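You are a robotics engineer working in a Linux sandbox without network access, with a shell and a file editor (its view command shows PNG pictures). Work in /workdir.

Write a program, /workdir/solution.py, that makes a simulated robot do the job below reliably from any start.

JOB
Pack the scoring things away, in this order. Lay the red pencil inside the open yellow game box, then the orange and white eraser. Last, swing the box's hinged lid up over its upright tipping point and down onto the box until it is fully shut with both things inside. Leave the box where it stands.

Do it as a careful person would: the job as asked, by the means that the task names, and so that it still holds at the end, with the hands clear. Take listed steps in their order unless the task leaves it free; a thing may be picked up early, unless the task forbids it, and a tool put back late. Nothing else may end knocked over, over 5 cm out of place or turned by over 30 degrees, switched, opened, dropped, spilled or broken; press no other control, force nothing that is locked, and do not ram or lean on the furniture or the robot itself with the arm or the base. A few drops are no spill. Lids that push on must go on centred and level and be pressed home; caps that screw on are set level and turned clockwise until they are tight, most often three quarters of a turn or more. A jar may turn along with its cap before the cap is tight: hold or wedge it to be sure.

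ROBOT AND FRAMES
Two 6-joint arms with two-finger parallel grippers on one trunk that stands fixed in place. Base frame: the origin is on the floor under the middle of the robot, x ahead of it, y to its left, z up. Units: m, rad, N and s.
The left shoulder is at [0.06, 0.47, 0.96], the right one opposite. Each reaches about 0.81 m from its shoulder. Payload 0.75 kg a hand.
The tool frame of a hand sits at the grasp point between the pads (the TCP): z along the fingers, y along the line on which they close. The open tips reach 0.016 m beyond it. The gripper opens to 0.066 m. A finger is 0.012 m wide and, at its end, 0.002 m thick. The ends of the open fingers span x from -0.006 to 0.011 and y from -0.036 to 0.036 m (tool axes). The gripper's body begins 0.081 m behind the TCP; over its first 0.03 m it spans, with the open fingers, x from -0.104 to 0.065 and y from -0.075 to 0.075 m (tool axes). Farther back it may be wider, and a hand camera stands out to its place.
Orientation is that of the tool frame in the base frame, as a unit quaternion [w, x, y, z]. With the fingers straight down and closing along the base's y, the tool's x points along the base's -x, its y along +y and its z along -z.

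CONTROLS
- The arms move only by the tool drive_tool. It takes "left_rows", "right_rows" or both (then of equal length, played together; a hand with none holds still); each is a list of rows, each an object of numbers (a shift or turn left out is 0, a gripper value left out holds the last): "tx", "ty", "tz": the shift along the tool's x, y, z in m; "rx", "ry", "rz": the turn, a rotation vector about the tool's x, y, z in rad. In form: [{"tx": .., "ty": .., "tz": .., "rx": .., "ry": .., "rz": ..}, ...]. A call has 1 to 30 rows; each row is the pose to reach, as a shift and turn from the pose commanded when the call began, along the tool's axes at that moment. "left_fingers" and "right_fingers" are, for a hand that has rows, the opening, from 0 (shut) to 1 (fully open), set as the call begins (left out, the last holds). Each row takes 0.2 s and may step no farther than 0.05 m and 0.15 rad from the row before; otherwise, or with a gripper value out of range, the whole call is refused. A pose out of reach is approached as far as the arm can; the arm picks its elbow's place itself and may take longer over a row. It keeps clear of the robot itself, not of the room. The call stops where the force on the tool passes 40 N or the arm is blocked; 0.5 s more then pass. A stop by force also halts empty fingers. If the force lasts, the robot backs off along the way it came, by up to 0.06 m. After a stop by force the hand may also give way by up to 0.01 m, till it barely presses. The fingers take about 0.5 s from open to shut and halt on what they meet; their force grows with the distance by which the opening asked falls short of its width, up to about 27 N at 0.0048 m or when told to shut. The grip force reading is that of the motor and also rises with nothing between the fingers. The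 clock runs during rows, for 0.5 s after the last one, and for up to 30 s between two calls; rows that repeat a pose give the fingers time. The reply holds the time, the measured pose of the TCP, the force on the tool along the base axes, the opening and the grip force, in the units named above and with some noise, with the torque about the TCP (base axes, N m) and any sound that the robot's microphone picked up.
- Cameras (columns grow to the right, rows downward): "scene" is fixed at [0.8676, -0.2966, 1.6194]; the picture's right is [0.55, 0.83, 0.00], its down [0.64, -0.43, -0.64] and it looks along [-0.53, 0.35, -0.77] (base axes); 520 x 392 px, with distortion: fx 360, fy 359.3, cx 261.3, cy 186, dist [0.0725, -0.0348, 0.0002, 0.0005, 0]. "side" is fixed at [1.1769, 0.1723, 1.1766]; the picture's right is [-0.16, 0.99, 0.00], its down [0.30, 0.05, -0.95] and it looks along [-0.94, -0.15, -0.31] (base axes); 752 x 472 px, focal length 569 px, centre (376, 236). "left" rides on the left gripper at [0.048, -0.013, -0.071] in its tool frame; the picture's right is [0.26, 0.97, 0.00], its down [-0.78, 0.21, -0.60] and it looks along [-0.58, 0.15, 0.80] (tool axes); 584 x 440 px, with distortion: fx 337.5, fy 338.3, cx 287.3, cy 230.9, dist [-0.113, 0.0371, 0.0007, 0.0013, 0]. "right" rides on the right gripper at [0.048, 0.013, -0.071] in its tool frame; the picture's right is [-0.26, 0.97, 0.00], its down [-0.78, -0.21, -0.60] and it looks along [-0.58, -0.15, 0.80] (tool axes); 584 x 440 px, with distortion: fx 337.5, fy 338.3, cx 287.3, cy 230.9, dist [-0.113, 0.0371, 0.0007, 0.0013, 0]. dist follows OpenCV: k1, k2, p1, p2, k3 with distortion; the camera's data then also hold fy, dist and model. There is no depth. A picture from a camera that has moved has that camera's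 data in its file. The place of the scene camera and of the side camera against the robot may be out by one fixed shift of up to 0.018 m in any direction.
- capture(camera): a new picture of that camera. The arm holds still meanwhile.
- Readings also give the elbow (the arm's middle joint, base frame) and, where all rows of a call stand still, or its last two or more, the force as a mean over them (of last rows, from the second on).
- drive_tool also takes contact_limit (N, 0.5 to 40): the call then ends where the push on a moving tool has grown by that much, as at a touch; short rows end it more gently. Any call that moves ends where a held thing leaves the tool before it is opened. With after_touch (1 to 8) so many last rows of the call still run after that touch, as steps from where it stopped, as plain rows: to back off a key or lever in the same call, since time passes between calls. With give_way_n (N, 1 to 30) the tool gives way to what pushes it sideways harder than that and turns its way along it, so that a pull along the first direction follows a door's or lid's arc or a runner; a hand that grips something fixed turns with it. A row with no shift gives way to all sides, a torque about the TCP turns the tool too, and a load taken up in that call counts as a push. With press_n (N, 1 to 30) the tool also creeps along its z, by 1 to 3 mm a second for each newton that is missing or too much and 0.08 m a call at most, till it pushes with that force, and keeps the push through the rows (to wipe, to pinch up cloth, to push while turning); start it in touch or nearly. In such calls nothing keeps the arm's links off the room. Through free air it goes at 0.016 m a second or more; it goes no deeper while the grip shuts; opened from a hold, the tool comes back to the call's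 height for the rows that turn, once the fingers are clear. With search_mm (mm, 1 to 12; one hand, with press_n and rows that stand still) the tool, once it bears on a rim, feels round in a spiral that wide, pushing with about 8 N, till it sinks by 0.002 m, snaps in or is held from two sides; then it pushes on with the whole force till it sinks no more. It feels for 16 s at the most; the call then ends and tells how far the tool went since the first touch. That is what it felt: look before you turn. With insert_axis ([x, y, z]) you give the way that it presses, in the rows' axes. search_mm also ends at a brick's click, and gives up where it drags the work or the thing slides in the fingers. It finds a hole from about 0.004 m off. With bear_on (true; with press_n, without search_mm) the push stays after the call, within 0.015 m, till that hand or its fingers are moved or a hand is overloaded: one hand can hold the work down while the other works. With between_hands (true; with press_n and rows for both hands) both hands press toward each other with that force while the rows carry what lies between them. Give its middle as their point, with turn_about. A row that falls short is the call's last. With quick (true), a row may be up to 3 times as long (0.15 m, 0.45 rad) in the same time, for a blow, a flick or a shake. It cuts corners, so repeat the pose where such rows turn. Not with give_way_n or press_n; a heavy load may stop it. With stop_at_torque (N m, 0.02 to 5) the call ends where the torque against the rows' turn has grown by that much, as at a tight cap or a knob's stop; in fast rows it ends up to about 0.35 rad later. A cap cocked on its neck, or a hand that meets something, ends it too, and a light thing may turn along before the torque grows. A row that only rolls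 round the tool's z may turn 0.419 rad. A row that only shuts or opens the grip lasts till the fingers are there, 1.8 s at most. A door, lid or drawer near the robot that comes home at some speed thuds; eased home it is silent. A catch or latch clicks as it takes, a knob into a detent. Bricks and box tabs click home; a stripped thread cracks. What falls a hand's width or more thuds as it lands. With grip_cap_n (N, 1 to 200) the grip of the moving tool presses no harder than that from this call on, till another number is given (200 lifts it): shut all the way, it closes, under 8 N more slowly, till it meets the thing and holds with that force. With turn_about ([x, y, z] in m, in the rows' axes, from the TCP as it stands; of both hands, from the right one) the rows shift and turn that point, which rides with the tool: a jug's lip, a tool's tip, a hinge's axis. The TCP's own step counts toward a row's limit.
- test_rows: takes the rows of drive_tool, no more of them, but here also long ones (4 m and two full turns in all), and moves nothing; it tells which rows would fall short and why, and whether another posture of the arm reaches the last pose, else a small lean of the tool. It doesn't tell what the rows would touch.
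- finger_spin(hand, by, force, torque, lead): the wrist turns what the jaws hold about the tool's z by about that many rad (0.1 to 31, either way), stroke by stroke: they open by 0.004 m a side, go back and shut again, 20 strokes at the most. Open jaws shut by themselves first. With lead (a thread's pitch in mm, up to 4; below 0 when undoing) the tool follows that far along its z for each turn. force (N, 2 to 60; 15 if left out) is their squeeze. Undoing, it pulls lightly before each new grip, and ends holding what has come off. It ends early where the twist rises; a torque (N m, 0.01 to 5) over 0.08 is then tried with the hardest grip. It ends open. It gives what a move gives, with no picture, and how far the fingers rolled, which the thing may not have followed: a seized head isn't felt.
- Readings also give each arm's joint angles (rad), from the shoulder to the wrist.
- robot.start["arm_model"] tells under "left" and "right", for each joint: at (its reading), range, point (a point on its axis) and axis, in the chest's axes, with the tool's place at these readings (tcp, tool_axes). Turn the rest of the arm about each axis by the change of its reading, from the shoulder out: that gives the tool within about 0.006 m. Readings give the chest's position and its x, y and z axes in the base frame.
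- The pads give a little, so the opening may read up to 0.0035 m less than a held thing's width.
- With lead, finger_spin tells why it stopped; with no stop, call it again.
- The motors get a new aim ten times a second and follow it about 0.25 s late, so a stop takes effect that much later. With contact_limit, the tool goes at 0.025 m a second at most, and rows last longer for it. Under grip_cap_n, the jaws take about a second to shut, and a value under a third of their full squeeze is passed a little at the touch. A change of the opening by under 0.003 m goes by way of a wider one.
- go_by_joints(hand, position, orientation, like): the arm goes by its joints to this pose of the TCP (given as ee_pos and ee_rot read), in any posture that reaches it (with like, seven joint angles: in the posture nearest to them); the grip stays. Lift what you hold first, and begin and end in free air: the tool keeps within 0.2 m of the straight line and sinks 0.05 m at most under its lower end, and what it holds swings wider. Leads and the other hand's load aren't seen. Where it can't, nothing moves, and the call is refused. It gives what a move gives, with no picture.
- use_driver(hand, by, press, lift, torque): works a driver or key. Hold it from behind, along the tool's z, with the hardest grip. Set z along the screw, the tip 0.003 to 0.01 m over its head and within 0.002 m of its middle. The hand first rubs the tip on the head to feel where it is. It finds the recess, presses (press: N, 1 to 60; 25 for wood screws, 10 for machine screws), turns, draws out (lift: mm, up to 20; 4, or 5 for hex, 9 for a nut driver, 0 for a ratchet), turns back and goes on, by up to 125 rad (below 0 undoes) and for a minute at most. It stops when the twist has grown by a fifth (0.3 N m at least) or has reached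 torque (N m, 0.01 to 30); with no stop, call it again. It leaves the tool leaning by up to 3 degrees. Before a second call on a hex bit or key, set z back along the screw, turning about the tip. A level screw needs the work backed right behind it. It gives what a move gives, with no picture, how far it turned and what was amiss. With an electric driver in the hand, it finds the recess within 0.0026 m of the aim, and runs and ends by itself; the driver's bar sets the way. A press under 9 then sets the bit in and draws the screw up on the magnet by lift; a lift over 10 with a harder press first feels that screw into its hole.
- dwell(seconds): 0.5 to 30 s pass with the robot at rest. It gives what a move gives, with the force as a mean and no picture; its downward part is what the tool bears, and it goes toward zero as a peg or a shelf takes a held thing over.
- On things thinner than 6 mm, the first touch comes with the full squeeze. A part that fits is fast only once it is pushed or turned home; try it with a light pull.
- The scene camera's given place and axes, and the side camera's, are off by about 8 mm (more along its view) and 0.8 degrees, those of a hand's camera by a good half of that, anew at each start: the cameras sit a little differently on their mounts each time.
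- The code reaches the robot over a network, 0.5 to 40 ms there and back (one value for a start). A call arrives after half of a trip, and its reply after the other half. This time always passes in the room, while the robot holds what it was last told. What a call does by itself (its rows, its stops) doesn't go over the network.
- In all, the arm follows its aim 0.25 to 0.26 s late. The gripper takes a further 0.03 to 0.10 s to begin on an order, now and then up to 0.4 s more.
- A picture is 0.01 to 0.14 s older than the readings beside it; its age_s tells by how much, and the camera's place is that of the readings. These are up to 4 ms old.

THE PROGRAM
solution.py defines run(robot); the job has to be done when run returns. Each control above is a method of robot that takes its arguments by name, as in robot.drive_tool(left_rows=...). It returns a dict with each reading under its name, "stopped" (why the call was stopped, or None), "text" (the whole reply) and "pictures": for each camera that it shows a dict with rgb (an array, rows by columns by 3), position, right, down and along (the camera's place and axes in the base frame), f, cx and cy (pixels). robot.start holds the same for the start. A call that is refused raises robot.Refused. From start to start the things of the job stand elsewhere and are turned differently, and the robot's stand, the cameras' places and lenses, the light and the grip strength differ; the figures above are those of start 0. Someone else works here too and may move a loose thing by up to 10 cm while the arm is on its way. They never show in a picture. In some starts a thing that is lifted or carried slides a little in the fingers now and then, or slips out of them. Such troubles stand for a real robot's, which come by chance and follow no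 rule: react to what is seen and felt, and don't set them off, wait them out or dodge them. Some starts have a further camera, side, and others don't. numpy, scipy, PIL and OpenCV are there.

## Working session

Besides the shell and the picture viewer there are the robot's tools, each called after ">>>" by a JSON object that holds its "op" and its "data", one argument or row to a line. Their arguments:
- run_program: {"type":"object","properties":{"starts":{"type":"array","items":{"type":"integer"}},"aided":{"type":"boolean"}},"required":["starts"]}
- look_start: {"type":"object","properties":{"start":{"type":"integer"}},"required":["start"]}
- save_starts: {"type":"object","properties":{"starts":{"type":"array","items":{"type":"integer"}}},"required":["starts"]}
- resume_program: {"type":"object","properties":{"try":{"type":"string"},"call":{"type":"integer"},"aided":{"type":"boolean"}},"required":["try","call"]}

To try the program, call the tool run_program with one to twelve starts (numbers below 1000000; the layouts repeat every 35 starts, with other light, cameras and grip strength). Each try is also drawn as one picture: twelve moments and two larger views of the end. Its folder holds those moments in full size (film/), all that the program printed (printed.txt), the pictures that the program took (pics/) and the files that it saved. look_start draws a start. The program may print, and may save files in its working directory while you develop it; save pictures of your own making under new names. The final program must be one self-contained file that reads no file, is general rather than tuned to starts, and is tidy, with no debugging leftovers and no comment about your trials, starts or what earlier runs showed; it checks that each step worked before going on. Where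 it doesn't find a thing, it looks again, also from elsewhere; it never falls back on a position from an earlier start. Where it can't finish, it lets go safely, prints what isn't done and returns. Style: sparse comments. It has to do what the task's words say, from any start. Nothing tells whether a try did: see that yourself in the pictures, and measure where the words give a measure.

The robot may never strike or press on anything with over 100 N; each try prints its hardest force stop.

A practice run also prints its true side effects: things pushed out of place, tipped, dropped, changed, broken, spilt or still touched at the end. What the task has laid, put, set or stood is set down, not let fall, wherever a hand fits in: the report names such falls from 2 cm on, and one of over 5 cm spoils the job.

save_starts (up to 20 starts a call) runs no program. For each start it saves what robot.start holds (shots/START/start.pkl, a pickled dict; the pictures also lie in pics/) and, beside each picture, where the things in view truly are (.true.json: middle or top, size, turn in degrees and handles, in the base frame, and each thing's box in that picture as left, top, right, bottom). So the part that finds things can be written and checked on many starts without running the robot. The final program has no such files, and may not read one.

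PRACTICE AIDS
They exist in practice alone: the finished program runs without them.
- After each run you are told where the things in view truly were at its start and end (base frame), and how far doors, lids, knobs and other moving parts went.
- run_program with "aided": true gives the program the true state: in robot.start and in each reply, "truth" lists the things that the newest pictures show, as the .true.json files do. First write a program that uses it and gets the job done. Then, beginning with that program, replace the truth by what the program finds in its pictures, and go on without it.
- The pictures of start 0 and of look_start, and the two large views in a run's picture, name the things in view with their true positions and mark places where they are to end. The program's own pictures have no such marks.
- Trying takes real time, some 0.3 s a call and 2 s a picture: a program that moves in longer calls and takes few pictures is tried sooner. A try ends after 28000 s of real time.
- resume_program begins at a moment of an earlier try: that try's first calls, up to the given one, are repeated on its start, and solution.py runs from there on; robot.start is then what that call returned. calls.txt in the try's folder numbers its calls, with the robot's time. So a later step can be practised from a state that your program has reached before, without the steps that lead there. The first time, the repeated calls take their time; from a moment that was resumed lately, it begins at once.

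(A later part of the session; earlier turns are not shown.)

View /workdir/dev/m0.png

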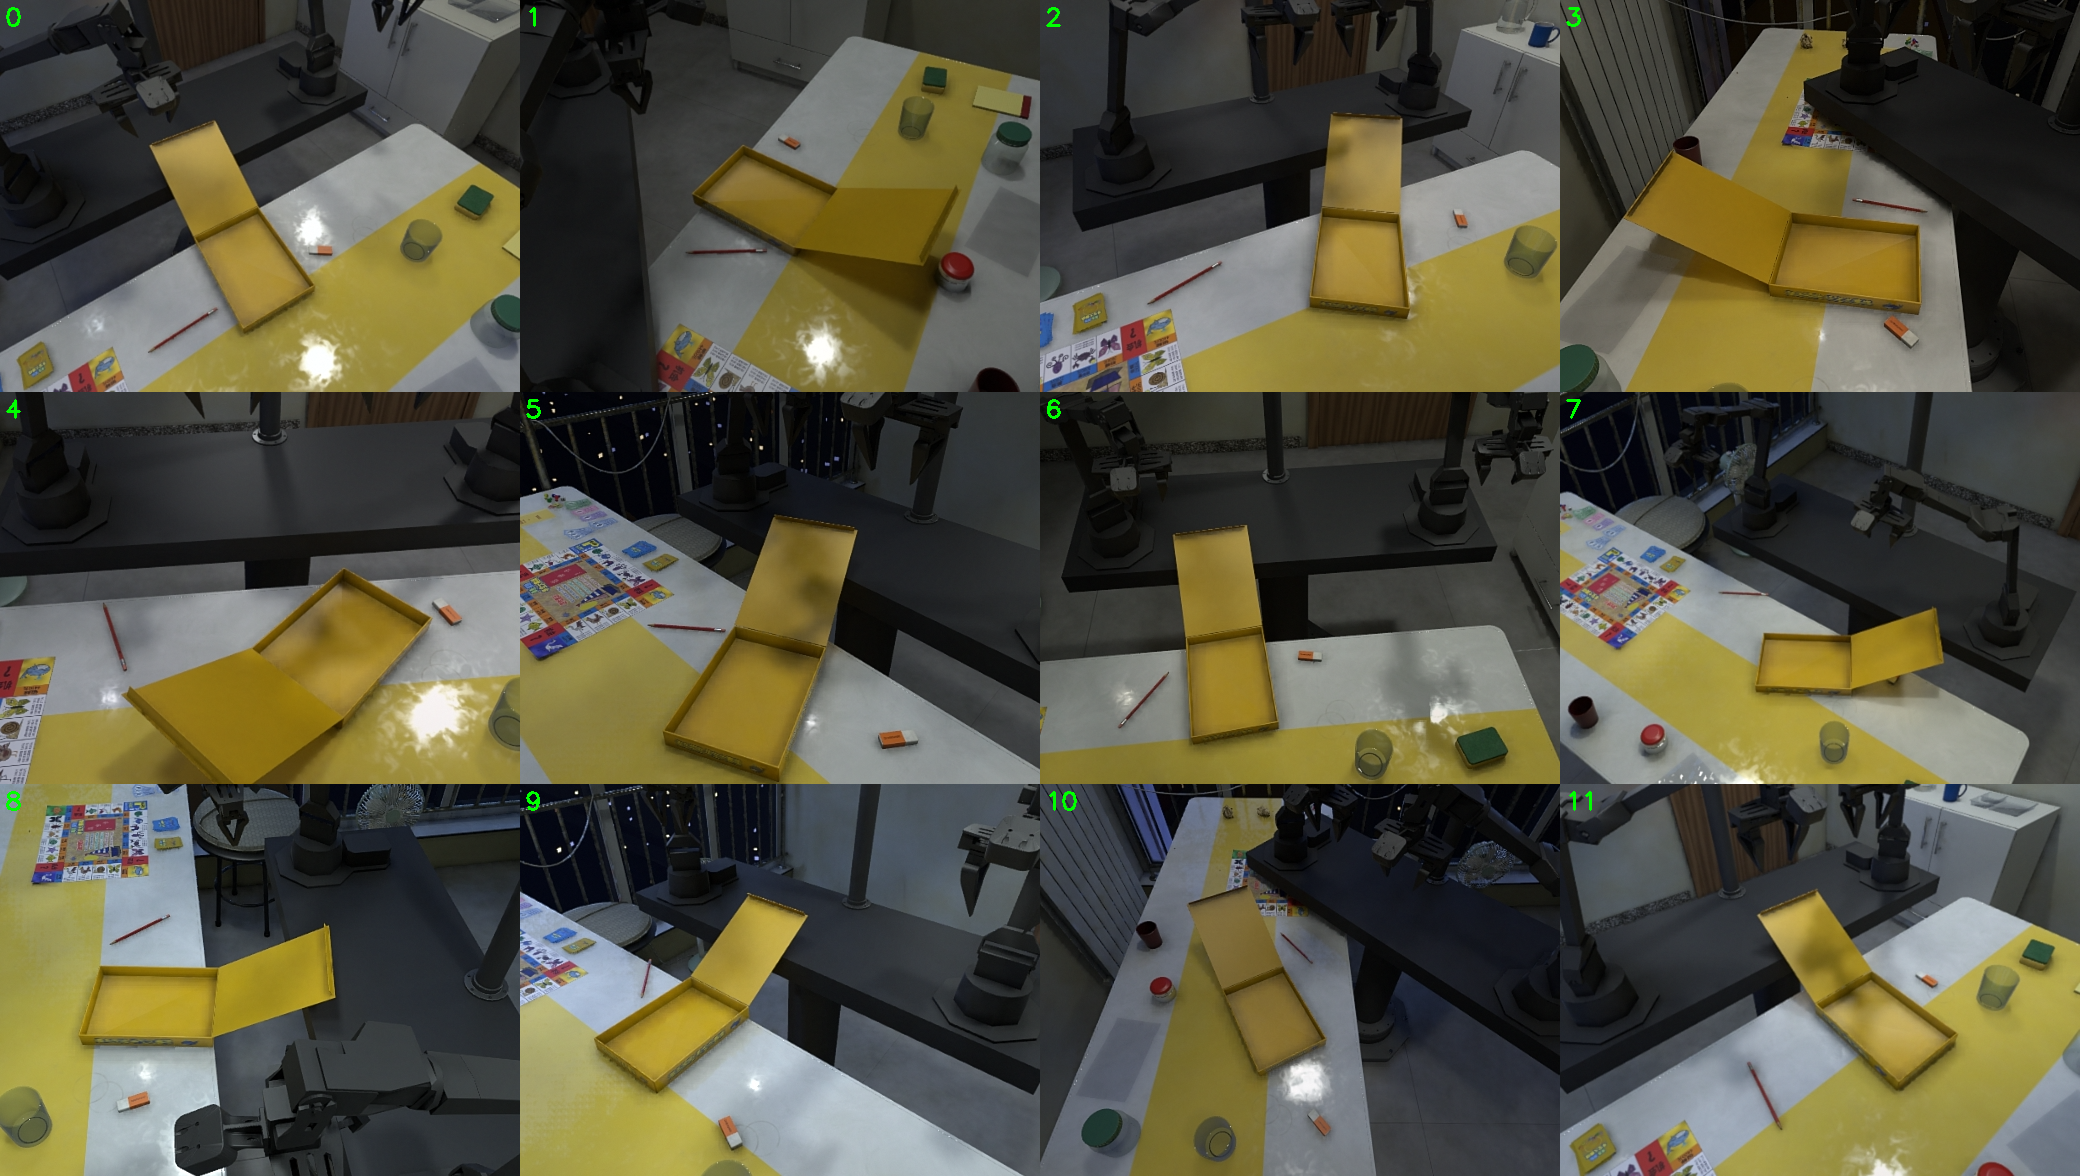

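```bash
cd /workdir; cat shots/4/pics/000_scene.true.json; echo; cat > dev/summ.py <<'E'
import pickle,json,numpy as np,glob
for s in range(40):
    t={}
    for f in glob.glob(f'shots/{s}/pics/*.true.json'):
        for x in json.load(open(f))['things']: t.setdefault(x['name'],{}).update(x)
    d=pickle.load(open(f'shots/{s}/start.pkl','rb'))
    p=t['pencil'];e=t['eraser'];b=t['game box'];l=t['game box lid']
    print(s,'P',p['centre'],p['yaw'],'E',e['centre'],e['yaw'],'B',b.get('top',b.get('centre')),b['size'],b['yaw'],'L',l['pivot'],l['handles'],l['now'], 'side' in d['pictures'], list(t)[4:], p['size'][0],e['size'][0])
print()
for s in range(40):
    d=pickle.load(open(f'shots/{s}/start.pkl','rb'))
    sc=d['pictures']['scene']
    print(s,np.round(d['left_ee_pos'],2),np.round(d['right_ee_pos'],2),d['chest position'][2],d['arm_model']['left']['point'][1],np.round(sc['position'],2),sc['f'],sc['rgb'].shape[:2],d['pictures']['left']['rgb'].shape[:2],d['pictures']['left']['f'], np.round(d['pictures']['side']['position'],2) if 'side' in d['pictures'] else None)
E
python3 dev/summ.py
```

```text
{"time_s": 0.0, "things": [{"name": "pencil", "centre": [0.325, -0.351, 0.744], "size": [0.172, 0.008, 0.008], "yaw": -161.0, "tilt": 0, "foot_top_z": [0.74, 0.748], "box": [103, 211, 127, 280]}, {"name": "game box", "top": [0.387, 0.068, 0.743], "size": [0.188, 0.268], "yaw": -138.0}, {"name": "eraser", "centre": [0.331, 0.286, 0.746], "size": [0.062, 0.022, 0.012], "yaw": -162.0, "tilt": 0, "foot_top_z": [0.74, 0.752], "box": [432, 206, 462, 234]}, {"name": "game box lid", "centre": [0.565, -0.13, 0.85], "handles": [[0.642, -0.216, 0.916]], "moves": "turns", "axis": [0.74, 0.67, 0.0], "pivot": [0.481, -0.036, 0.777], "now": 150.0, "shut_open": [0.0, 150.0], "box": [120, 256, 343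, 395]}, {"name": "game box", "centre": [0.387, 0.068, 0.758], "size": [0.2, 0.28, 0.036], "yaw": -138.0, "tilt": 0, "foot_top_z": [0.74, 0.776], "box": [250, 176, 433, 338]}]}
0 P [0.521, -0.299, 0.744] -90.0 E [0.543, 0.094, 0.746] -127.0 B [0.475, -0.082, 0.743] [0.188, 0.268] 87.0 L [0.335, -0.073, 0.777] [[0.094, -0.059, 0.916]] 150.0 True [] 0.172 0.062
1 P [0.339, -0.159, 0.744] 165.0 E [0.571, 0.139, 0.746] 124.0 B [0.458, -0.041, 0.743] [0.188, 0.268] -139.0 L [0.55, -0.147, 0.777] [[0.707, -0.33, 0.916]] 150.0 True [] 0.172 0.062
2 P [0.409, -0.406, 0.744] -75.0 E [0.504, 0.284, 0.746] 151.0 B [0.515, -0.028, 0.743] [0.188, 0.268] 58.0 L [0.396, 0.046, 0.777] [[0.192, 0.175, 0.916]] 150.0 True [] 0.172 0.062
3 P [0.273, -0.113, 0.744] 129.0 E [0.482, 0.142, 0.746] 97.0 B [0.457, -0.035, 0.743] [0.188, 0.268] -135.0 L [0.557, -0.133, 0.777] [[0.728, -0.304, 0.916]] 150.0 True [] 0.172 0.062
4 P [0.325, -0.351, 0.744] -161.0 E [0.331, 0.286, 0.746] -162.0 B [0.387, 0.068, 0.743] [0.2, 0.28, 0.036] -138.0 L [0.481, -0.036, 0.777] [[0.642, -0.216, 0.916]] 150.0 True [] 0.172 0.062
5 P [0.467, -0.171, 0.744] -52.0 E [0.392, 0.316, 0.746] 143.0 B [0.498, 0.077, 0.743] [0.188, 0.268] 115.0 L [0.371, 0.018, 0.777] [[0.151, -0.082, 0.916]] 150.0 True [] 0.172 0.062
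6 P [0.518, -0.37, 0.744] 143.0 E [0.437, 0.044, 0.746] 79.0 B [0.497, -0.161, 0.743] [0.188, 0.268] 95.0 L [0.358, -0.174, 0.777] [[0.117, -0.196, 0.916]] 150.0 True [] 0.172 0.062
7 P [0.319, -0.337, 0.744] -59.0 E [0.32, 0.265, 0.746] -1.0 B [0.445, 0.021, 0.743] [0.188, 0.268] 32.0 L [0.37, 0.139, 0.777] [[0.242, 0.344, 0.916]] 150.0 True [] 0.172 0.062
8 P [0.532, -0.375, 0.744] 30.0 E [0.544, 0.123, 0.746] 12.0 B [0.5, -0.108, 0.743] [0.188, 0.268] 80.0 L [0.362, -0.085, 0.777] [[0.124, -0.044, 0.916]] 150.0 True [] 0.172 0.062
9 P [0.379, -0.306, 0.744] 46.0 E [0.578, 0.203, 0.746] 67.0 B [0.466, -0.076, 0.743] [0.188, 0.268] 91.0 L [0.326, -0.079, 0.777] [[0.084, -0.085, 0.916]] 150.0 True [] 0.172 0.062
10 P [0.325, -0.178, 0.744] -96.0 E [0.677, 0.252, 0.746] -94.0 B [0.566, -0.034, 0.743] [0.188, 0.268] 162.0 L [0.521, -0.167, 0.777] [[0.445, -0.396, 0.916]] 150.0 True [] 0.172 0.062
11 P [0.417, -0.302, 0.744] -10.0 E [0.424, 0.236, 0.746] 179.0 B [0.457, 0.019, 0.743] [0.188, 0.268] 88.0 L [0.317, 0.023, 0.777] [[0.076, 0.029, 0.916]] 150.0 True [] 0.172 0.062
12 P [0.49, -0.222, 0.744] 48.0 E [0.443, 0.269, 0.746] -141.0 B [0.405, 0.051, 0.743] [0.2, 0.28, 0.036] -123.0 L [0.523, -0.024, 0.777] [[0.727, -0.154, 0.916]] 150.0 True [] 0.172 0.062
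13 P [0.306, -0.238, 0.744] -171.0 E [0.556, 0.253, 0.746] -3.0 B [0.471, -0.045, 0.743] [0.188, 0.268] 149.0 L [0.398, -0.165, 0.777] [[0.273, -0.371, 0.916]] 150.0 True [] 0.172 0.062
14 P [0.452, -0.217, 0.744] 131.0 E [0.457, 0.282, 0.746] -95.0 B [0.359, 0.068, 0.743] [0.2, 0.28, 0.036] -177.0 L [0.367, -0.072, 0.777] [[0.38, -0.313, 0.916]] 150.0 True [] 0.172 0.062
15 P [0.344, -0.25, 0.744] 97.0 E [0.406, 0.396, 0.746] 74.0 B [0.55, -0.046, 0.743] [0.188, 0.268] 30.0 L [0.479, 0.075, 0.777] [[0.356, 0.283, 0.916]] 150.0 True [] 0.172 0.062
16 P [0.426, -0.299, 0.744] 154.0 E [0.428, 0.221, 0.746] -156.0 B [0.433, -0.019, 0.743] [0.2, 0.28, 0.036] 20.0 L [0.386, 0.113, 0.777] [[0.305, 0.341, 0.916]] 150.0 True [] 0.172 0.062
17 P [0.449, -0.207, 0.744] 155.0 E [0.452, 0.424, 0.746] -101.0 B [0.446, 0.077, 0.743] [0.2, 0.28, 0.036] 151.0 L [0.378, -0.045, 0.777] [[0.261, -0.257, 0.916]] 150.0 True [] 0.172 0.062
18 P [0.326, -0.342, 0.744] 101.0 E [0.313, 0.292, 0.746] -176.0 B [0.425, 0.053, 0.743] [0.2, 0.28, 0.036] 178.0 L [0.421, -0.087, 0.777] [[0.414, -0.328, 0.916]] 150.0 True [] 0.172 0.062
19 P [0.383, -0.158, 0.744] -25.0 E [0.474, 0.345, 0.746] -5.0 B [0.481, 0.096, 0.743] [0.188, 0.268] 102.0 L [0.344, 0.067, 0.777] [[0.108, 0.017, 0.916]] 150.0 True ['yellow-backed silver whale card', 'yellow-backed white egret card', 'yellow-backed red crane card', 'yellow-backed golden moth card', 'yellow-backed night moth card', 'yellow-backed speckled hen card', 'yellow-backed sand crab card', 'yellow-backed turtle card', 'yellow-backed purple crab card', 'yellow-backed starfish card', 'yellow-backed dark blue hen card', 'blue-backed golden carp card'] 0.172 0.062
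20 P [0.406, -0.28, 0.744] -171.0 E [0.321, 0.268, 0.746] -23.0 B [0.519, 0.003, 0.743] [0.188, 0.268] 164.0 L [0.481, -0.132, 0.777] [[0.416, -0.364, 0.916]] 150.0 True [] 0.172 0.062
21 P [0.362, -0.311, 0.744] 63.0 E [0.582, 0.158, 0.746] -34.0 B [0.46, -0.042, 0.743] [0.188, 0.268] -129.0 L [0.569, -0.13, 0.777] [[0.757, -0.282, 0.916]] 150.0 True [] 0.172 0.062
22 P [0.493, -0.251, 0.744] 167.0 E [0.446, 0.294, 0.746] 47.0 B [0.495, 0.099, 0.743] [0.188, 0.268] 91.0 L [0.355, 0.096, 0.777] [[0.113, 0.092, 0.916]] 150.0 True ['yellow-backed silver whale card', 'yellow-backed red crane card', 'yellow-backed golden moth card', 'yellow-backed speckled hen card', 'yellow-backed night moth card', 'yellow-backed sand crab card', 'yellow-backed turtle card', 'yellow-backed starfish card', 'yellow-backed purple crab card', 'yellow-backed dark blue hen card', 'blue-backed golden carp card', 'blue-backed green carp card'] 0.172 0.062
23 P [0.455, -0.224, 0.744] 133.0 E [0.429, 0.304, 0.746] -97.0 B [0.475, 0.077, 0.743] [0.188, 0.268] 90.0 L [0.335, 0.077, 0.777] [[0.093, 0.078, 0.916]] 150.0 True [] 0.172 0.062
24 P [0.303, -0.209, 0.744] 161.0 E [0.637, 0.319, 0.746] 141.0 B [0.45, 0.013, 0.743] [0.188, 0.268] -41.0 L [0.542, 0.119, 0.777] [[0.7, 0.302, 0.916]] 150.0 True [] 0.172 0.062
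25 P [0.509, -0.191, 0.744] -160.0 E [0.521, 0.33, 0.746] -153.0 B [0.49, 0.112, 0.743] [0.2, 0.28, 0.036] 91.0 L [0.35, 0.11, 0.777] [[0.108, 0.106, 0.916]] 150.0 True ['yellow-backed silver whale card', 'yellow-backed golden moth card', 'yellow-backed red crane card', 'yellow-backed night moth card', 'yellow-backed sand crab card', 'yellow-backed speckled hen card', 'yellow-backed turtle card', 'yellow-backed purple crab card'] 0.172 0.062
26 P [0.426, -0.289, 0.744] -134.0 E [0.475, 0.201, 0.746] 73.0 B [0.455, -0.04, 0.743] [0.188, 0.268] 49.0 L [0.349, 0.051, 0.777] [[0.165, 0.208, 0.916]] 150.0 True [] 0.172 0.062
27 P [0.311, -0.161, 0.744] 100.0 E [0.489, 0.293, 0.746] 46.0 B [0.501, 0.108, 0.743] [0.188, 0.268] -180.0 L [0.502, -0.032, 0.777] [[0.504, -0.274, 0.916]] 150.0 True [] 0.172 0.062
28 P [0.427, -0.239, 0.744] 159.0 E [0.351, 0.263, 0.746] -36.0 B [0.473, 0.088, 0.743] [0.188, 0.268] 82.0 L [0.334, 0.106, 0.777] [[0.095, 0.138, 0.916]] 150.0 True ['yellow-backed silver whale card', 'yellow-backed red crane card', 'yellow-backed golden moth card', 'yellow-backed night moth card', 'yellow-backed speckled hen card', 'yellow-backed sand crab card', 'yellow-backed turtle card', 'yellow-backed purple crab card', 'yellow-backed starfish card', 'yellow-backed dark blue hen card', 'blue-backed golden carp card', 'blue-backed grey heron card'] 0.172 0.062
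29 P [0.506, -0.201, 0.744] -81.0 E [0.397, 0.33, 0.746] -25.0 B [0.47, 0.12, 0.743] [0.188, 0.268] 143.0 L [0.386, 0.008, 0.777] [[0.241, -0.186, 0.916]] 150.0 True ['yellow-backed silver whale card', 'yellow-backed red crane card', 'yellow-backed golden moth card', 'yellow-backed night moth card', 'yellow-backed speckled hen card', 'yellow-backed sand crab card', 'yellow-backed turtle card', 'yellow-backed purple crab card', 'yellow-backed starfish card', 'yellow-backed dark blue hen card', 'blue-backed golden carp card', 'blue-backed grey heron card'] 0.172 0.062
30 P [0.326, -0.286, 0.744] -85.0 E [0.388, 0.284, 0.746] -4.0 B [0.48, 0.074, 0.743] [0.188, 0.268] 118.0 L [0.357, 0.008, 0.777] [[0.144, -0.107, 0.916]] 150.0 True ['yellow-backed silver whale card', 'yellow-backed red crane card', 'yellow-backed golden moth card', 'yellow-backed night moth card', 'yellow-backed speckled hen card', 'yellow-backed sand crab card', 'yellow-backed turtle card', 'yellow-backed starfish card', 'yellow-backed purple crab card', 'yellow-backed dark blue hen card'] 0.172 0.062
31 P [0.389, -0.325, 0.744] -51.0 E [0.458, 0.274, 0.746] -26.0 B [0.394, -0.084, 0.743] [0.2, 0.28, 0.036] 13.0 L [0.362, 0.052, 0.777] [[0.306, 0.287, 0.916]] 150.0 True [] 0.172 0.062
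32 P [0.366, -0.363, 0.744] -28.0 E [0.499, 0.209, 0.746] -165.0 B [0.463, -0.035, 0.743] [0.188, 0.268] 22.0 L [0.412, 0.095, 0.777] [[0.323, 0.32, 0.916]] 150.0 True [] 0.172 0.062
33 P [0.49, -0.336, 0.744] -81.0 E [0.407, 0.173, 0.746] 100.0 B [0.457, -0.031, 0.743] [0.188, 0.268] 13.0 L [0.425, 0.105, 0.777] [[0.369, 0.34, 0.916]] 150.0 True [] 0.172 0.062
34 P [0.373, -0.258, 0.744] 99.0 E [0.522, 0.262, 0.746] 66.0 B [0.47, 0.01, 0.743] [0.188, 0.268] 120.0 L [0.348, -0.059, 0.777] [[0.138, -0.179, 0.916]] 150.0 True [] 0.172 0.062
35 P [0.521, -0.299, 0.744] -90.0 E [0.543, 0.094, 0.746] -127.0 B [0.475, -0.082, 0.743] [0.188, 0.268] 86.0 L [0.335, -0.074, 0.777] [[0.094, -0.059, 0.916]] 150.0 True [] 0.172 0.062
36 P [0.339, -0.159, 0.744] 165.0 E [0.571, 0.139, 0.746] 124.0 B [0.458, -0.041, 0.743] [0.188, 0.268] -139.0 L [0.549, -0.147, 0.777] [[0.707, -0.33, 0.916]] 150.0 True [] 0.172 0.062
37 P [0.409, -0.406, 0.744] -75.0 E [0.504, 0.284, 0.746] 151.0 B [0.515, -0.028, 0.743] [0.188, 0.268] 58.0 L [0.396, 0.046, 0.777] [[0.192, 0.175, 0.916]] 150.0 True [] 0.172 0.062
38 P [0.273, -0.113, 0.744] 129.0 E [0.482, 0.142, 0.746] 97.0 B [0.457, -0.035, 0.743] [0.188, 0.268] -135.0 L [0.557, -0.133, 0.777] [[0.728, -0.304, 0.916]] 150.0 True [] 0.172 0.062
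39 P [0.325, -0.351, 0.744] -161.0 E [0.331, 0.286, 0.746] -162.0 B [0.387, 0.068, 0.743] [0.2, 0.28, 0.036] -138.0 L [0.481, -0.036, 0.777] [[0.642, -0.216, 0.916]] 150.0 True [] 0.172 0.062

0 [0.3  0.47 1.16] [ 0.3  -0.18  1.15] 0.9602 [0.06, 0.47, 0.0] [ 0.87 -0.3   1.62] 360.0 (392, 520) (440, 584) 337.5 [1.18 0.17 1.18]
1 [0.28 0.09 1.15] [ 0.26 -0.13  1.15] 0.9599 [0.06, 0.47, 0.0] [ 0.31 -0.68  1.53] 436.0 (392, 520) (440, 584) 337.5 [0.6  0.68 1.24]
2 [0.28 0.09 1.15] [ 0.27 -0.1   1.15] 0.9604 [0.06, 0.47, 0.0] [ 1.01 -0.39  1.45] 382.6 (392, 520) (440, 584) 337.5 [1.12 0.19 1.26]
3 [0.28 0.07 1.15] [ 0.3  -0.19  1.15] 0.96 [0.06, 0.47, 0.0] [0.84 0.41 1.46] 439.9 (392, 520) (440, 584) 337.5 [ 1.2  -0.09  1.27]
4 [0.26 0.12 1.15] [ 0.26 -0.12  1.15] 0.9599 [0.06, 0.47, 0.0] [ 0.95 -0.13  1.52] 508.6 (392, 520) (440, 584) 337.5 [0.45 0.75 1.21]
5 [0.31 0.18 1.15] [ 0.28 -0.07  1.15] 0.96 [0.06, 0.47, 0.0] [0.87 0.51 1.4 ] 449.5 (392, 520) (440, 584) 337.5 [ 0.79 -0.61  1.21]
6 [0.3  0.47 1.18] [ 0.29 -0.3   1.18] 0.9599 [0.06, 0.47, 0.0] [ 1.21 -0.04  1.94] 540.6 (392, 520) (440, 584) 337.5 [1.13 0.46 1.27]
7 [0.26 0.14 1.18] [ 0.3  -0.47  1.16] 0.9601 [0.06, 0.47, 0.0] [1.25 0.66 2.13] 544.5 (392, 520) (440, 584) 337.5 [0.63 0.77 1.2 ]
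8 [0.3  0.47 1.16] [ 0.31 -0.17  1.15] 0.9601 [0.06, 0.47, 0.0] [0.37 0.68 1.73] 544.5 (392, 520) (440, 584) 337.5 [0.61 0.95 1.2 ]
9 [0.3  0.47 1.16] [ 0.29 -0.21  1.15] 0.9599 [0.06, 0.47, 0.0] [0.87 0.55 1.42] 413.6 (392, 520) (440, 584) 337.5 [ 0.94 -0.52  1.16]
10 [0.28 0.09 1.15] [ 0.26 -0.14  1.15] 0.9599 [0.06, 0.47, 0.0] [0.84 0.36 1.63] 333.6 (392, 520) (440, 584) 337.5 [ 1.28 -0.05  1.28]
11 [0.26 0.12 1.15] [ 0.27 -0.12  1.15] 0.96 [0.06, 0.47, 0.0] [ 0.8  -0.46  1.45] 362.3 (392, 520) (440, 584) 337.5 [1.03 0.1  1.25]
12 [0.31 0.17 1.15] [ 0.28 -0.08  1.15] 0.9599 [0.06, 0.47, 0.0] [ 1.02 -0.1   1.51] 474.0 (392, 520) (440, 584) 337.5 [0.43 0.8  1.27]
13 [0.3  0.47 1.16] [ 0.29 -0.2   1.15] 0.9602 [0.06, 0.47, 0.0] [0.57 0.91 1.81] 540.1 (392, 520) (440, 584) 337.5 [ 0.29 -0.9   1.15]
14 [0.27 0.11 1.15] [ 0.27 -0.1   1.15] 0.9601 [0.06, 0.47, 0.0] [ 0.93 -0.33  1.39] 434.9 (392, 520) (440, 584) 337.5 [0.86 0.56 1.22]
15 [0.27 0.12 1.15] [ 0.27 -0.1   1.15] 0.96 [0.06, 0.47, 0.0] [ 1.05 -0.18  1.49] 377.4 (392, 520) (440, 584) 337.5 [0.94 0.68 1.22]
16 [0.26 0.13 1.15] [ 0.27 -0.11  1.15] 0.9601 [0.06, 0.47, 0.0] [1.08 0.55 1.72] 544.5 (392, 520) (440, 584) 337.5 [ 1.02 -0.43  1.19]
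17 [0.26 0.13 1.15] [ 0.28 -0.09  1.15] 0.9599 [0.06, 0.47, 0.0] [0.63 0.63 1.62] 346.7 (392, 520) (440, 584) 337.5 [1.09 0.45 1.26]
18 [0.28 0.09 1.15] [ 0.27 -0.11  1.15] 0.9599 [0.06, 0.47, 0.0] [ 0.36 -0.76  1.43] 411.0 (392, 520) (440, 584) 337.5 [ 0.89 -0.6   1.23]
19 [0.3  0.18 1.15] [ 0.3  -0.47  1.16] 0.9601 [0.06, 0.47, 0.0] [ 0.94 -0.02  1.58] 374.7 (392, 520) (440, 584) 337.5 [ 1.06 -0.47  1.17]
20 [0.28 0.07 1.15] [ 0.31 -0.18  1.15] 0.9601 [0.06, 0.47, 0.0] [ 0.4  -1.02  1.63] 544.5 (392, 520) (440, 584) 337.5 [ 1.09 -0.94  1.32]
21 [0.28 0.08 1.16] [ 0.29 -0.21  1.15] 0.96 [0.06, 0.47, 0.0] [0.96 0.35 1.43] 412.7 (392, 520) (440, 584) 337.5 [ 0.52 -0.92  1.22]
22 [0.31 0.18 1.15] [ 0.3  -0.47  1.16] 0.9601 [0.06, 0.47, 0.0] [ 0.67 -0.6   1.55] 394.2 (392, 520) (440, 584) 337.5 [ 1.11 -0.08  1.2 ]
23 [0.3  0.2  1.15] [ 0.28 -0.07  1.15] 0.9599 [0.06, 0.47, 0.0] [ 0.95 -0.09  1.47] 375.3 (392, 520) (440, 584) 337.5 [0.85 0.64 1.12]
24 [0.29 0.2  1.15] [ 0.3  -0.47  1.16] 0.9599 [0.06, 0.47, 0.0] [0.95 0.5  1.52] 363.8 (392, 520) (440, 584) 337.5 [0.42 0.86 1.28]
25 [0.31 0.18 1.15] [ 0.3  -0.47  1.16] 0.9601 [0.06, 0.47, 0.0] [ 0.99 -0.24  1.51] 397.7 (392, 520) (440, 584) 337.5 [0.86 0.62 1.16]
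26 [0.27 0.12 1.15] [ 0.26 -0.13  1.15] 0.96 [0.06, 0.47, 0.0] [0.76 0.26 1.63] 502.2 (392, 520) (440, 584) 337.5 [ 0.81 -0.75  1.14]
27 [0.26 0.12 1.15] [ 0.28 -0.09  1.15] 0.96 [0.06, 0.47, 0.0] [ 0.89 -0.04  1.55] 480.0 (392, 520) (440, 584) 337.5 [0.49 0.79 1.16]
28 [0.26 0.14 1.18] [ 0.3  -0.47  1.16] 0.9599 [0.06, 0.47, 0.0] [0.75 0.59 1.84] 544.5 (392, 520) (440, 584) 337.5 [ 1.04 -0.38  1.13]
29 [0.3  0.2  1.15] [ 0.3  -0.47  1.16] 0.9599 [0.06, 0.47, 0.0] [ 1.01 -0.    1.49] 413.6 (392, 520) (440, 584) 337.5 [0.54 0.78 1.14]
30 [0.31 0.18 1.15] [ 0.3  -0.47  1.16] 0.9602 [0.06, 0.47, 0.0] [ 0.98 -0.1   1.45] 367.8 (392, 520) (440, 584) 337.5 [0.8  0.54 1.22]
31 [0.27 0.11 1.17] [ 0.27 -0.1   1.15] 0.9599 [0.06, 0.47, 0.0] [ 0.79 -0.02  1.66] 476.2 (392, 520) (440, 584) 337.5 [ 1.07 -0.86  1.4 ]
32 [0.26 0.12 1.15] [ 0.26 -0.13  1.15] 0.96 [0.06, 0.47, 0.0] [1.07 0.01 1.47] 484.6 (392, 520) (440, 584) 337.5 [0.65 0.74 1.26]
33 [0.31 0.17 1.15] [ 0.28 -0.09  1.15] 0.9599 [0.06, 0.47, 0.0] [1.12 0.35 1.16] 472.8 (392, 520) (440, 584) 337.5 [0.72 1.11 1.25]
34 [0.26 0.12 1.15] [ 0.27 -0.12  1.15] 0.9599 [0.06, 0.47, 0.0] [ 0.63 -0.46  1.61] 438.2 (392, 520) (440, 584) 337.5 [ 1.1  -0.05  1.19]
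35 [0.3  0.47 1.16] [ 0.3  -0.18  1.15] 0.9602 [0.06, 0.47, 0.0] [1.07 0.06 1.47] 417.8 (392, 520) (440, 584) 337.5 [ 0.58 -0.82  1.26]
36 [0.3  0.47 1.16] [ 0.26 -0.13  1.15] 0.9601 [0.06, 0.47, 0.0] [0.72 0.64 1.58] 422.3 (392, 520) (440, 584) 337.5 [ 0.49 -0.94  1.31]
37 [0.26 0.13 1.15] [ 0.27 -0.11  1.15] 0.96 [0.06, 0.47, 0.0] [ 0.92 -0.26  1.6 ] 354.6 (392, 520) (440, 584) 337.5 [ 1.2  -0.11  1.1 ]
38 [0.27 0.11 1.15] [ 0.26 -0.14  1.15] 0.96 [0.06, 0.47, 0.0] [ 1.06 -0.05  1.49] 544.5 (392, 520) (440, 584) 337.5 [1.58 0.02 1.16]
39 [0.26 0.12 1.15] [ 0.28 -0.08  1.15] 0.9599 [0.06, 0.47, 0.0] [0.99 0.23 1.4 ] 495.3 (392, 520) (440, 584) 337.5 [0.6  0.7  1.25]
```

View /workdir/dev/m1.png

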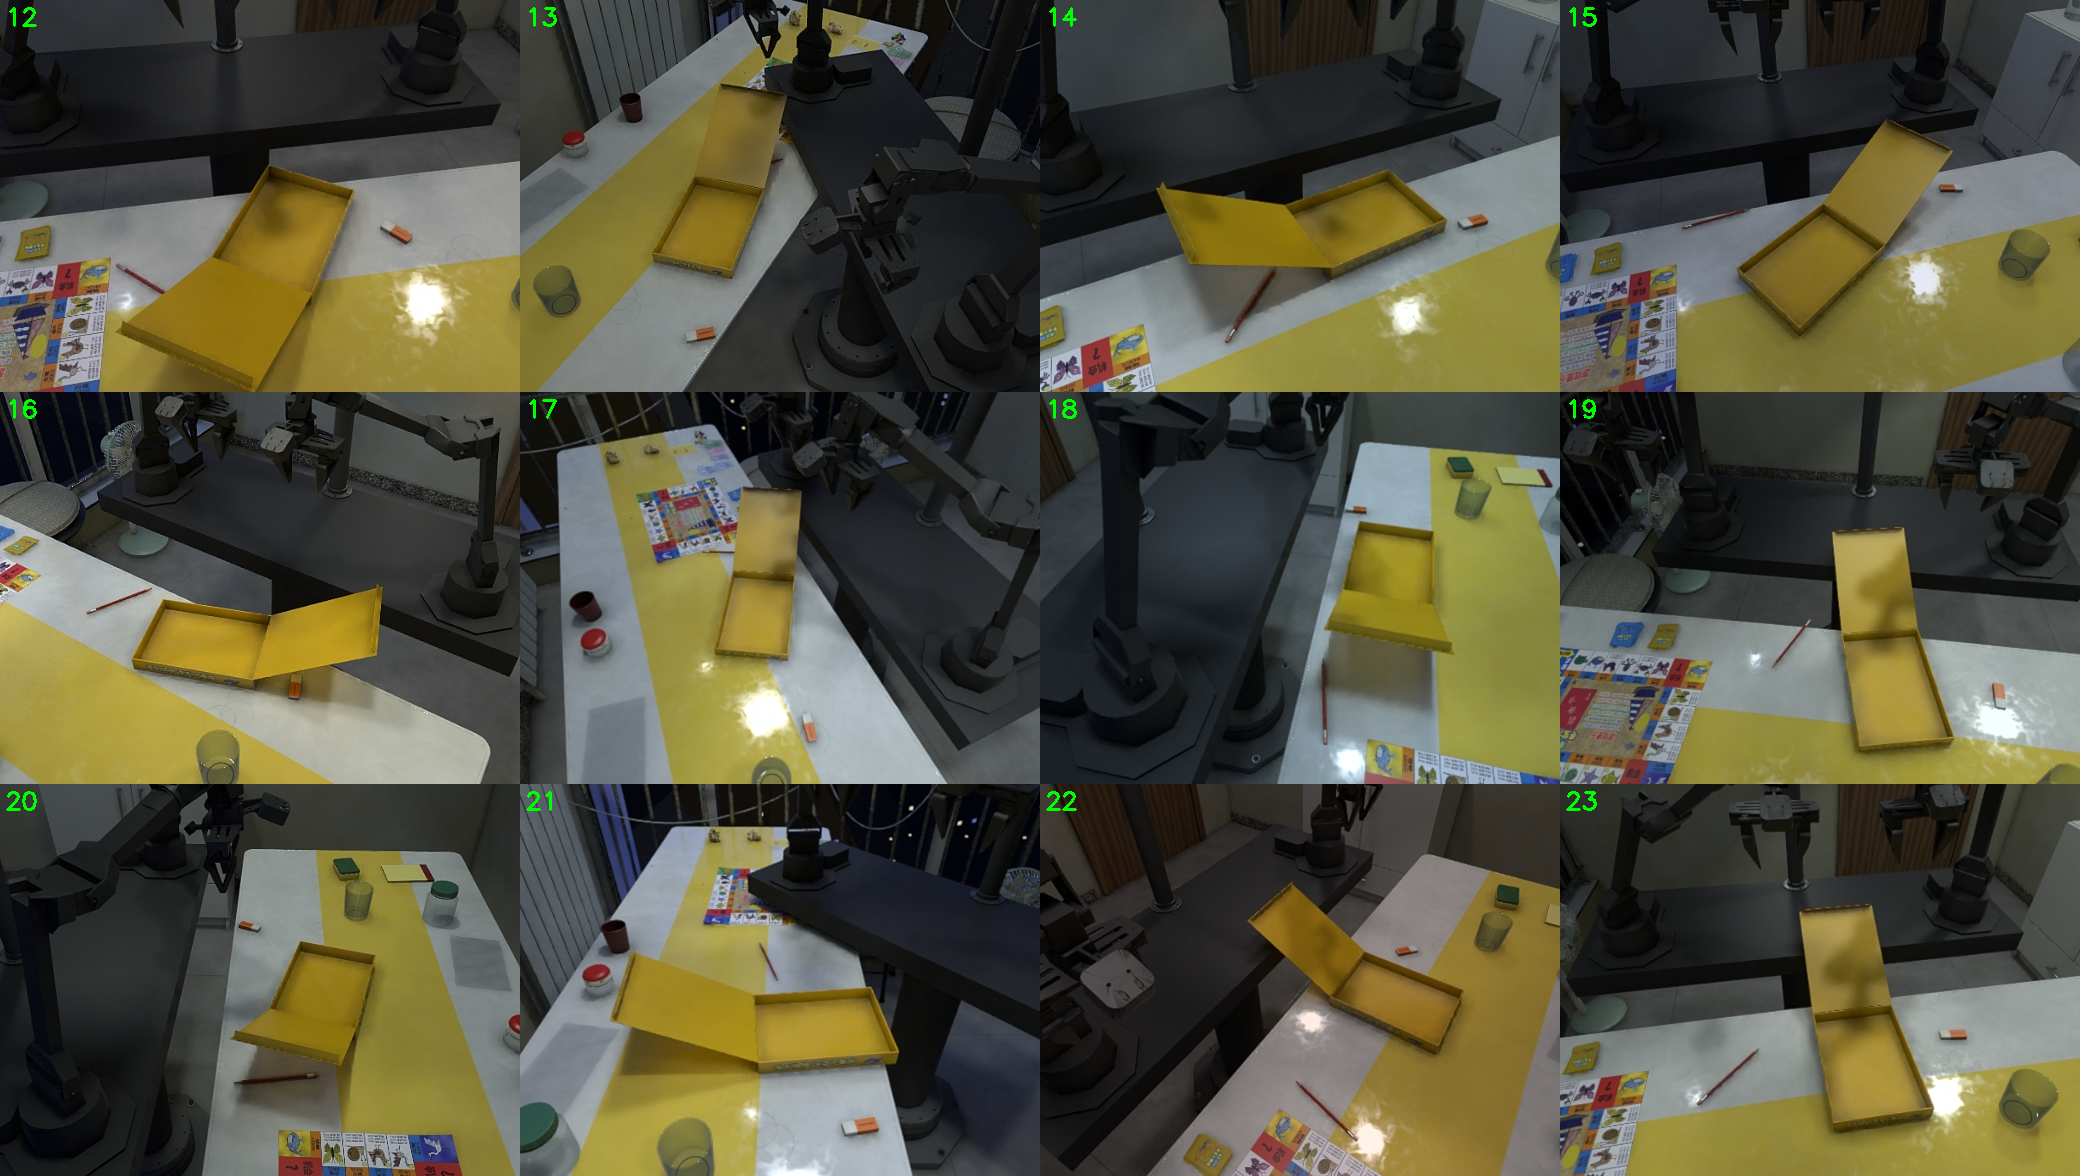

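View /workdir/dev/m2.png

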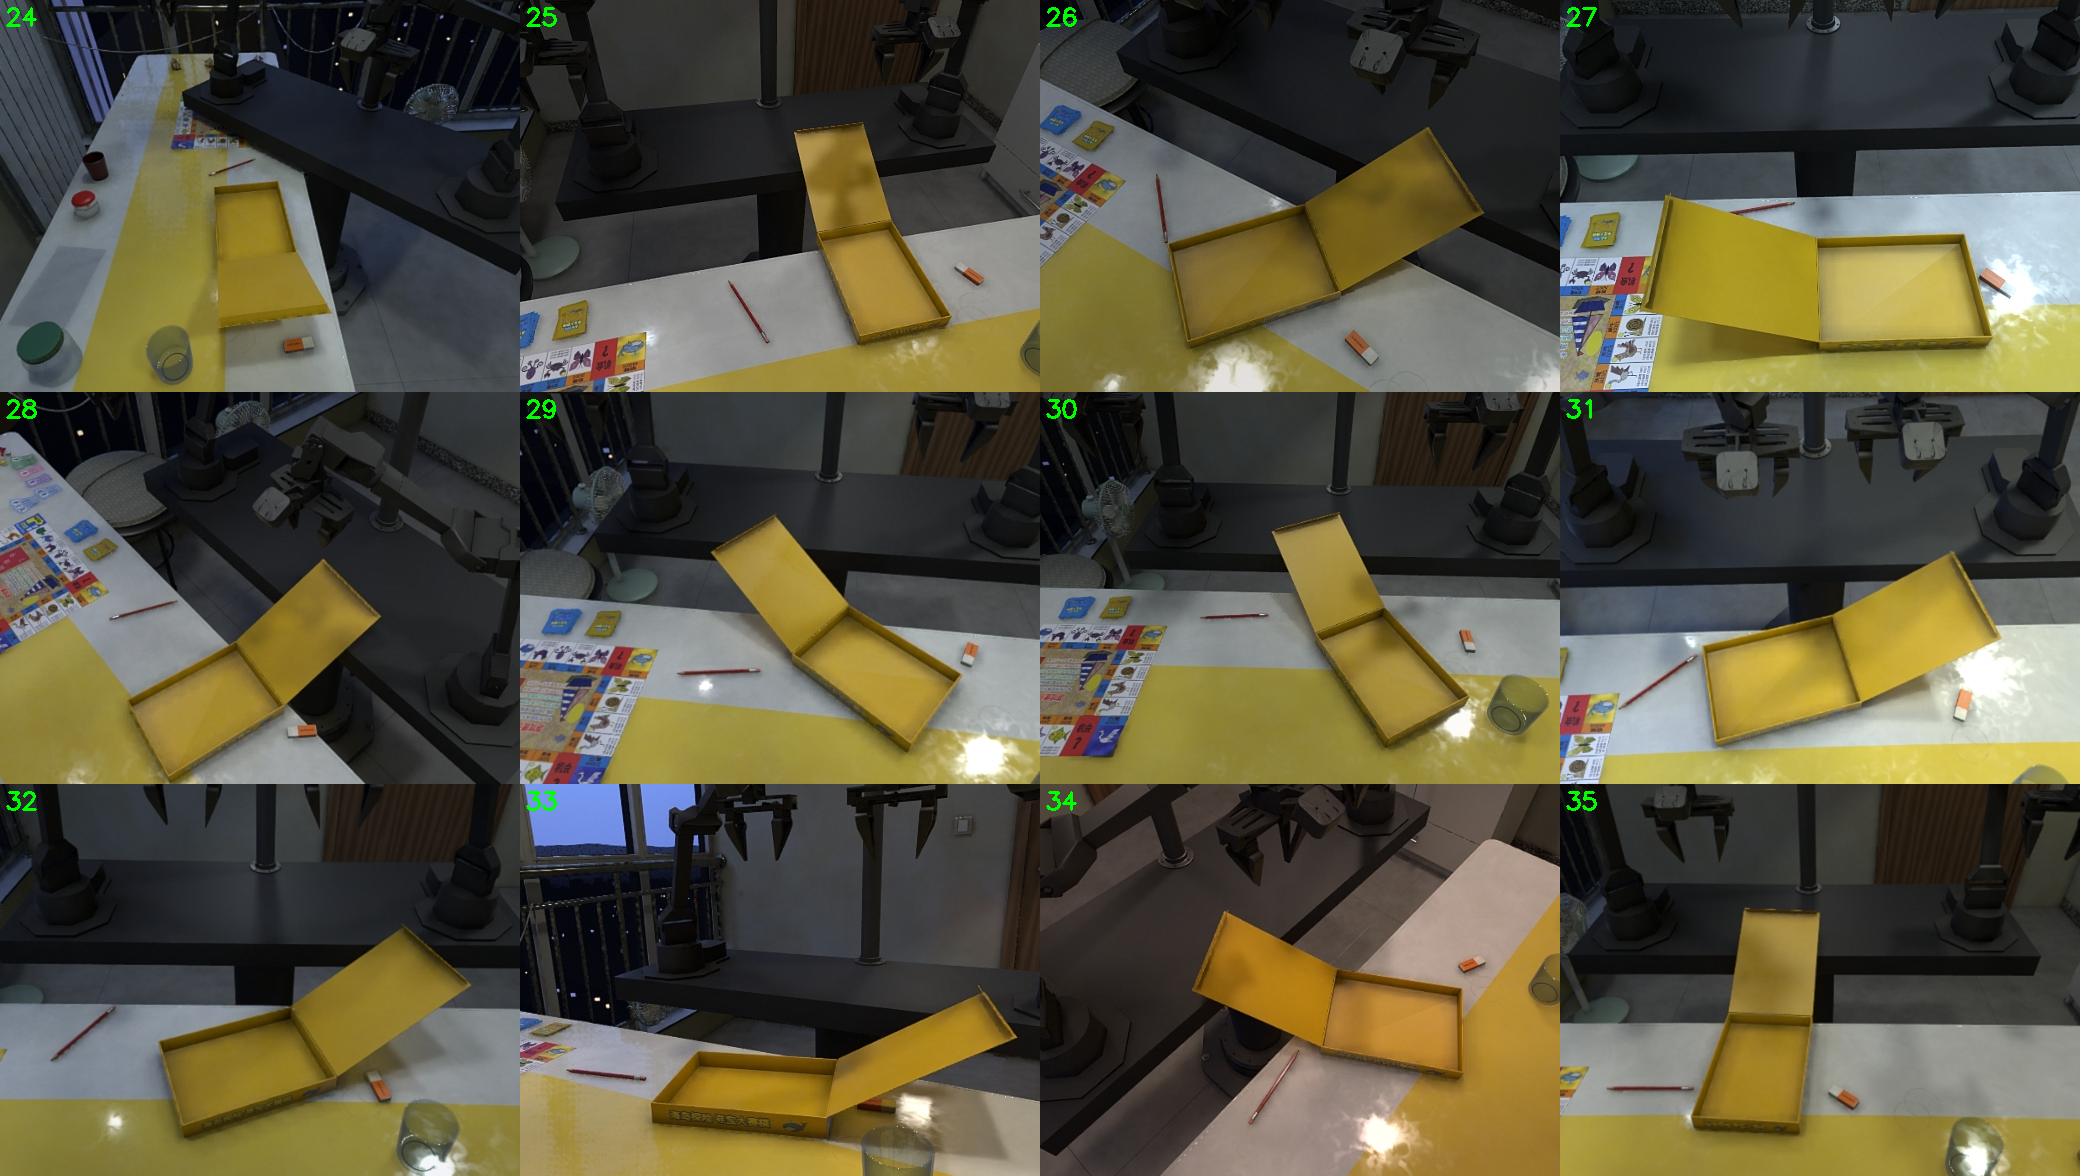

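```bash
cd /workdir; cat > dev/truth.py <<'E'
import pickle,json,numpy as np,glob
def load(s):
    return pickle.load(open(f'/workdir/shots/{s}/start.pkl','rb'))
def truth(s):
    t={}
    for f in glob.glob(f'/workdir/shots/{s}/pics/*.true.json'):
        for x in json.load(open(f))['things']: t.setdefault(x['name'],{}).update(x)
    return t
def boxpose(t):
    b=t['game box'];l=t['game box lid']
    c=np.array(b.get('top',b.get('centre')))[:2]
    h=np.array(l['handles'][0])[:2]
    u=(c-h)/np.linalg.norm(c-h)
    return c,np.arctan2(u[1],u[0])
E
cat > dev/lay.py <<'E'
import sys; sys.path.insert(0,'dev')
from truth import *
import cv2
tiles=[]
for s in range(35):
    t=truth(s); c,a=boxpose(t)
    u=np.array([np.cos(a),np.sin(a)]);v=np.array([-u[1],u[0]])
    piv=c-0.14*u
    im=np.full((260,340,3),255,np.uint8)
    P=lambda p:(int(170-p[1]*280),int(245-p[0]*280))
    def poly(ps,col): cv2.polylines(im,[np.array([P(p) for p in ps])],True,col,1,cv2.LINE_AA)
    poly([piv+0.1*v,piv-0.1*v,piv-0.1*v+0.28*u,piv+0.1*v+0.28*u],(0,120,200))
    poly([piv+0.1*v,piv-0.1*v,piv-0.1*v-0.242*u,piv+0.1*v-0.242*u],(150,150,150))
    out=f'{s} a={np.degrees(a):.0f}'
    for n,L,col in(('pencil',0.172,(0,0,255)),('eraser',0.062,(255,0,0))):
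        p=np.array(t[n]['centre'][:2]);y=np.radians(t[n]['yaw']);d=np.array([np.cos(y),np.sin(y)])
        cv2.line(im,P(p-d*L/2),P(p+d*L/2),col,2 if n=='pencil' else 5)
        out+=f' | {n} back={-(p-piv)@u:.3f} side={(p-piv)@v:.3f} rel={np.degrees(y-a)%180:.0f}'
    print(out)
    for y in(0.47,-0.47): cv2.circle(im,P((0.06,y)),5,(0,0,0),-1); cv2.circle(im,P((0.06,y)),int(0.606*280),(200,220,200),1)
    cv2.putText(im,str(s),(5,20),0,0.6,(0,0,0),2); cv2.rectangle(im,(0,0),(339,259),(0,0,0),1)
    tiles.append(im)
tiles.append(tiles[0]*0)
cv2.imwrite('dev/lay.png',np.vstack([np.hstack(tiles[i:i+6]) for i in range(0,36,6)]))
E
python3 dev/lay.py
python3 - <<'E'
import cv2,numpy as np
a=cv2.imread('/workdir/shots/33/pics/000_scene.png')[180:370,110:520]
b=cv2.imread('/workdir/shots/27/pics/000_scene.png')[180:370,60:470]
c=cv2.imread('/workdir/shots/33/pics/000_scene.png')[0:190,110:520]
im=np.vstack([a,b,np.clip(c*2.5,0,255).astype(np.uint8)])
cv2.imwrite('/workdir/dev/z.png',cv2.resize(im,None,fx=3,fy=3,interpolation=cv2.INTER_CUBIC))
E
```

```text
0 a=-3 | pencil back=-0.199 side=-0.214 rel=93 | eraser back=-0.197 side=0.180 rel=56
1 a=131 | pencil back=-0.128 side=0.167 rel=34 | eraser back=-0.203 side=-0.203 rel=173
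2 a=-32 | pencil back=-0.251 side=-0.376 rel=137 | eraser back=0.035 side=0.258 rel=3
3 a=135 | pencil back=-0.216 side=0.185 rel=174 | eraser back=-0.247 side=-0.143 rel=142
4 a=132 | pencil back=0.130 side=0.326 rel=67 | eraser back=-0.340 side=-0.104 rel=66
5 a=25 | pencil back=-0.009 side=-0.213 rel=103 | eraser back=-0.143 side=0.261 rel=118
6 a=5 | pencil back=-0.142 side=-0.210 rel=138 | eraser back=-0.099 side=0.210 rel=74
7 a=-58 | pencil back=-0.376 side=-0.297 rel=179 | eraser back=0.133 side=0.024 rel=57
8 a=-10 | pencil back=-0.216 side=-0.258 rel=40 | eraser back=-0.145 side=0.235 rel=22
9 a=1 | pencil back=-0.048 side=-0.228 rel=45 | eraser back=-0.259 side=0.276 rel=66
10 a=72 | pencil back=0.073 side=0.183 rel=12 | eraser back=-0.446 side=-0.015 rel=14
11 a=-2 | pencil back=-0.108 side=-0.322 rel=172 | eraser back=-0.101 side=0.216 rel=1
12 a=148 | pencil back=0.078 side=0.185 rel=80 | eraser back=-0.225 side=-0.204 rel=71
13 a=59 | pencil back=0.111 side=0.041 rel=130 | eraser back=-0.439 side=0.082 rel=118
14 a=93 | pencil back=0.150 side=-0.077 rel=38 | eraser back=-0.348 side=-0.110 rel=172
15 a=-59 | pencil back=-0.211 side=-0.281 rel=156 | eraser back=0.314 side=0.100 rel=133
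16 a=-70 | pencil back=-0.401 side=-0.100 rel=44 | eraser back=0.088 side=0.076 rel=94
17 a=61 | pencil back=0.107 side=-0.140 rel=94 | eraser back=-0.446 side=0.163 rel=18
18 a=88 | pencil back=0.258 side=0.088 rel=13 | eraser back=-0.376 side=0.119 rel=96
19 a=12 | pencil back=0.009 side=-0.228 rel=143 | eraser back=-0.185 side=0.245 rel=163
20 a=74 | pencil back=0.163 side=0.032 rel=115 | eraser back=-0.342 side=0.262 rel=83
21 a=141 | pencil back=-0.047 side=0.271 rel=102 | eraser back=-0.171 side=-0.232 rel=5
22 a=1 | pencil back=-0.132 side=-0.350 rel=166 | eraser back=-0.095 side=0.196 rel=46
23 a=-0 | pencil back=-0.121 side=-0.301 rel=133 | eraser back=-0.093 side=0.227 rel=83
24 a=-131 | pencil back=-0.404 side=0.034 rel=112 | eraser back=0.214 side=-0.059 rel=92
25 a=1 | pencil back=-0.154 side=-0.303 rel=19 | eraser back=-0.174 side=0.217 rel=26
26 a=-41 | pencil back=-0.280 side=-0.208 rel=87 | eraser back=0.001 side=0.196 rel=114
27 a=90 | pencil back=0.127 side=0.192 rel=10 | eraser back=-0.325 side=0.011 rel=136
28 a=-8 | pencil back=-0.137 side=-0.330 rel=167 | eraser back=0.004 side=0.157 rel=152
29 a=53 | pencil back=0.095 side=-0.221 rel=46 | eraser back=-0.264 side=0.184 rel=102
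30 a=28 | pencil back=0.166 side=-0.244 rel=67 | eraser back=-0.159 side=0.229 rel=148
31 a=-77 | pencil back=-0.373 side=-0.060 rel=26 | eraser back=0.194 side=0.145 rel=51
32 a=-68 | pencil back=-0.410 side=-0.211 rel=40 | eraser back=0.074 side=0.123 rel=83
33 a=-77 | pencil back=-0.444 side=-0.038 rel=176 | eraser back=0.070 side=-0.002 rel=177
34 a=30 | pencil back=0.077 side=-0.185 rel=69 | eraser back=-0.310 side=0.193 rel=36
```

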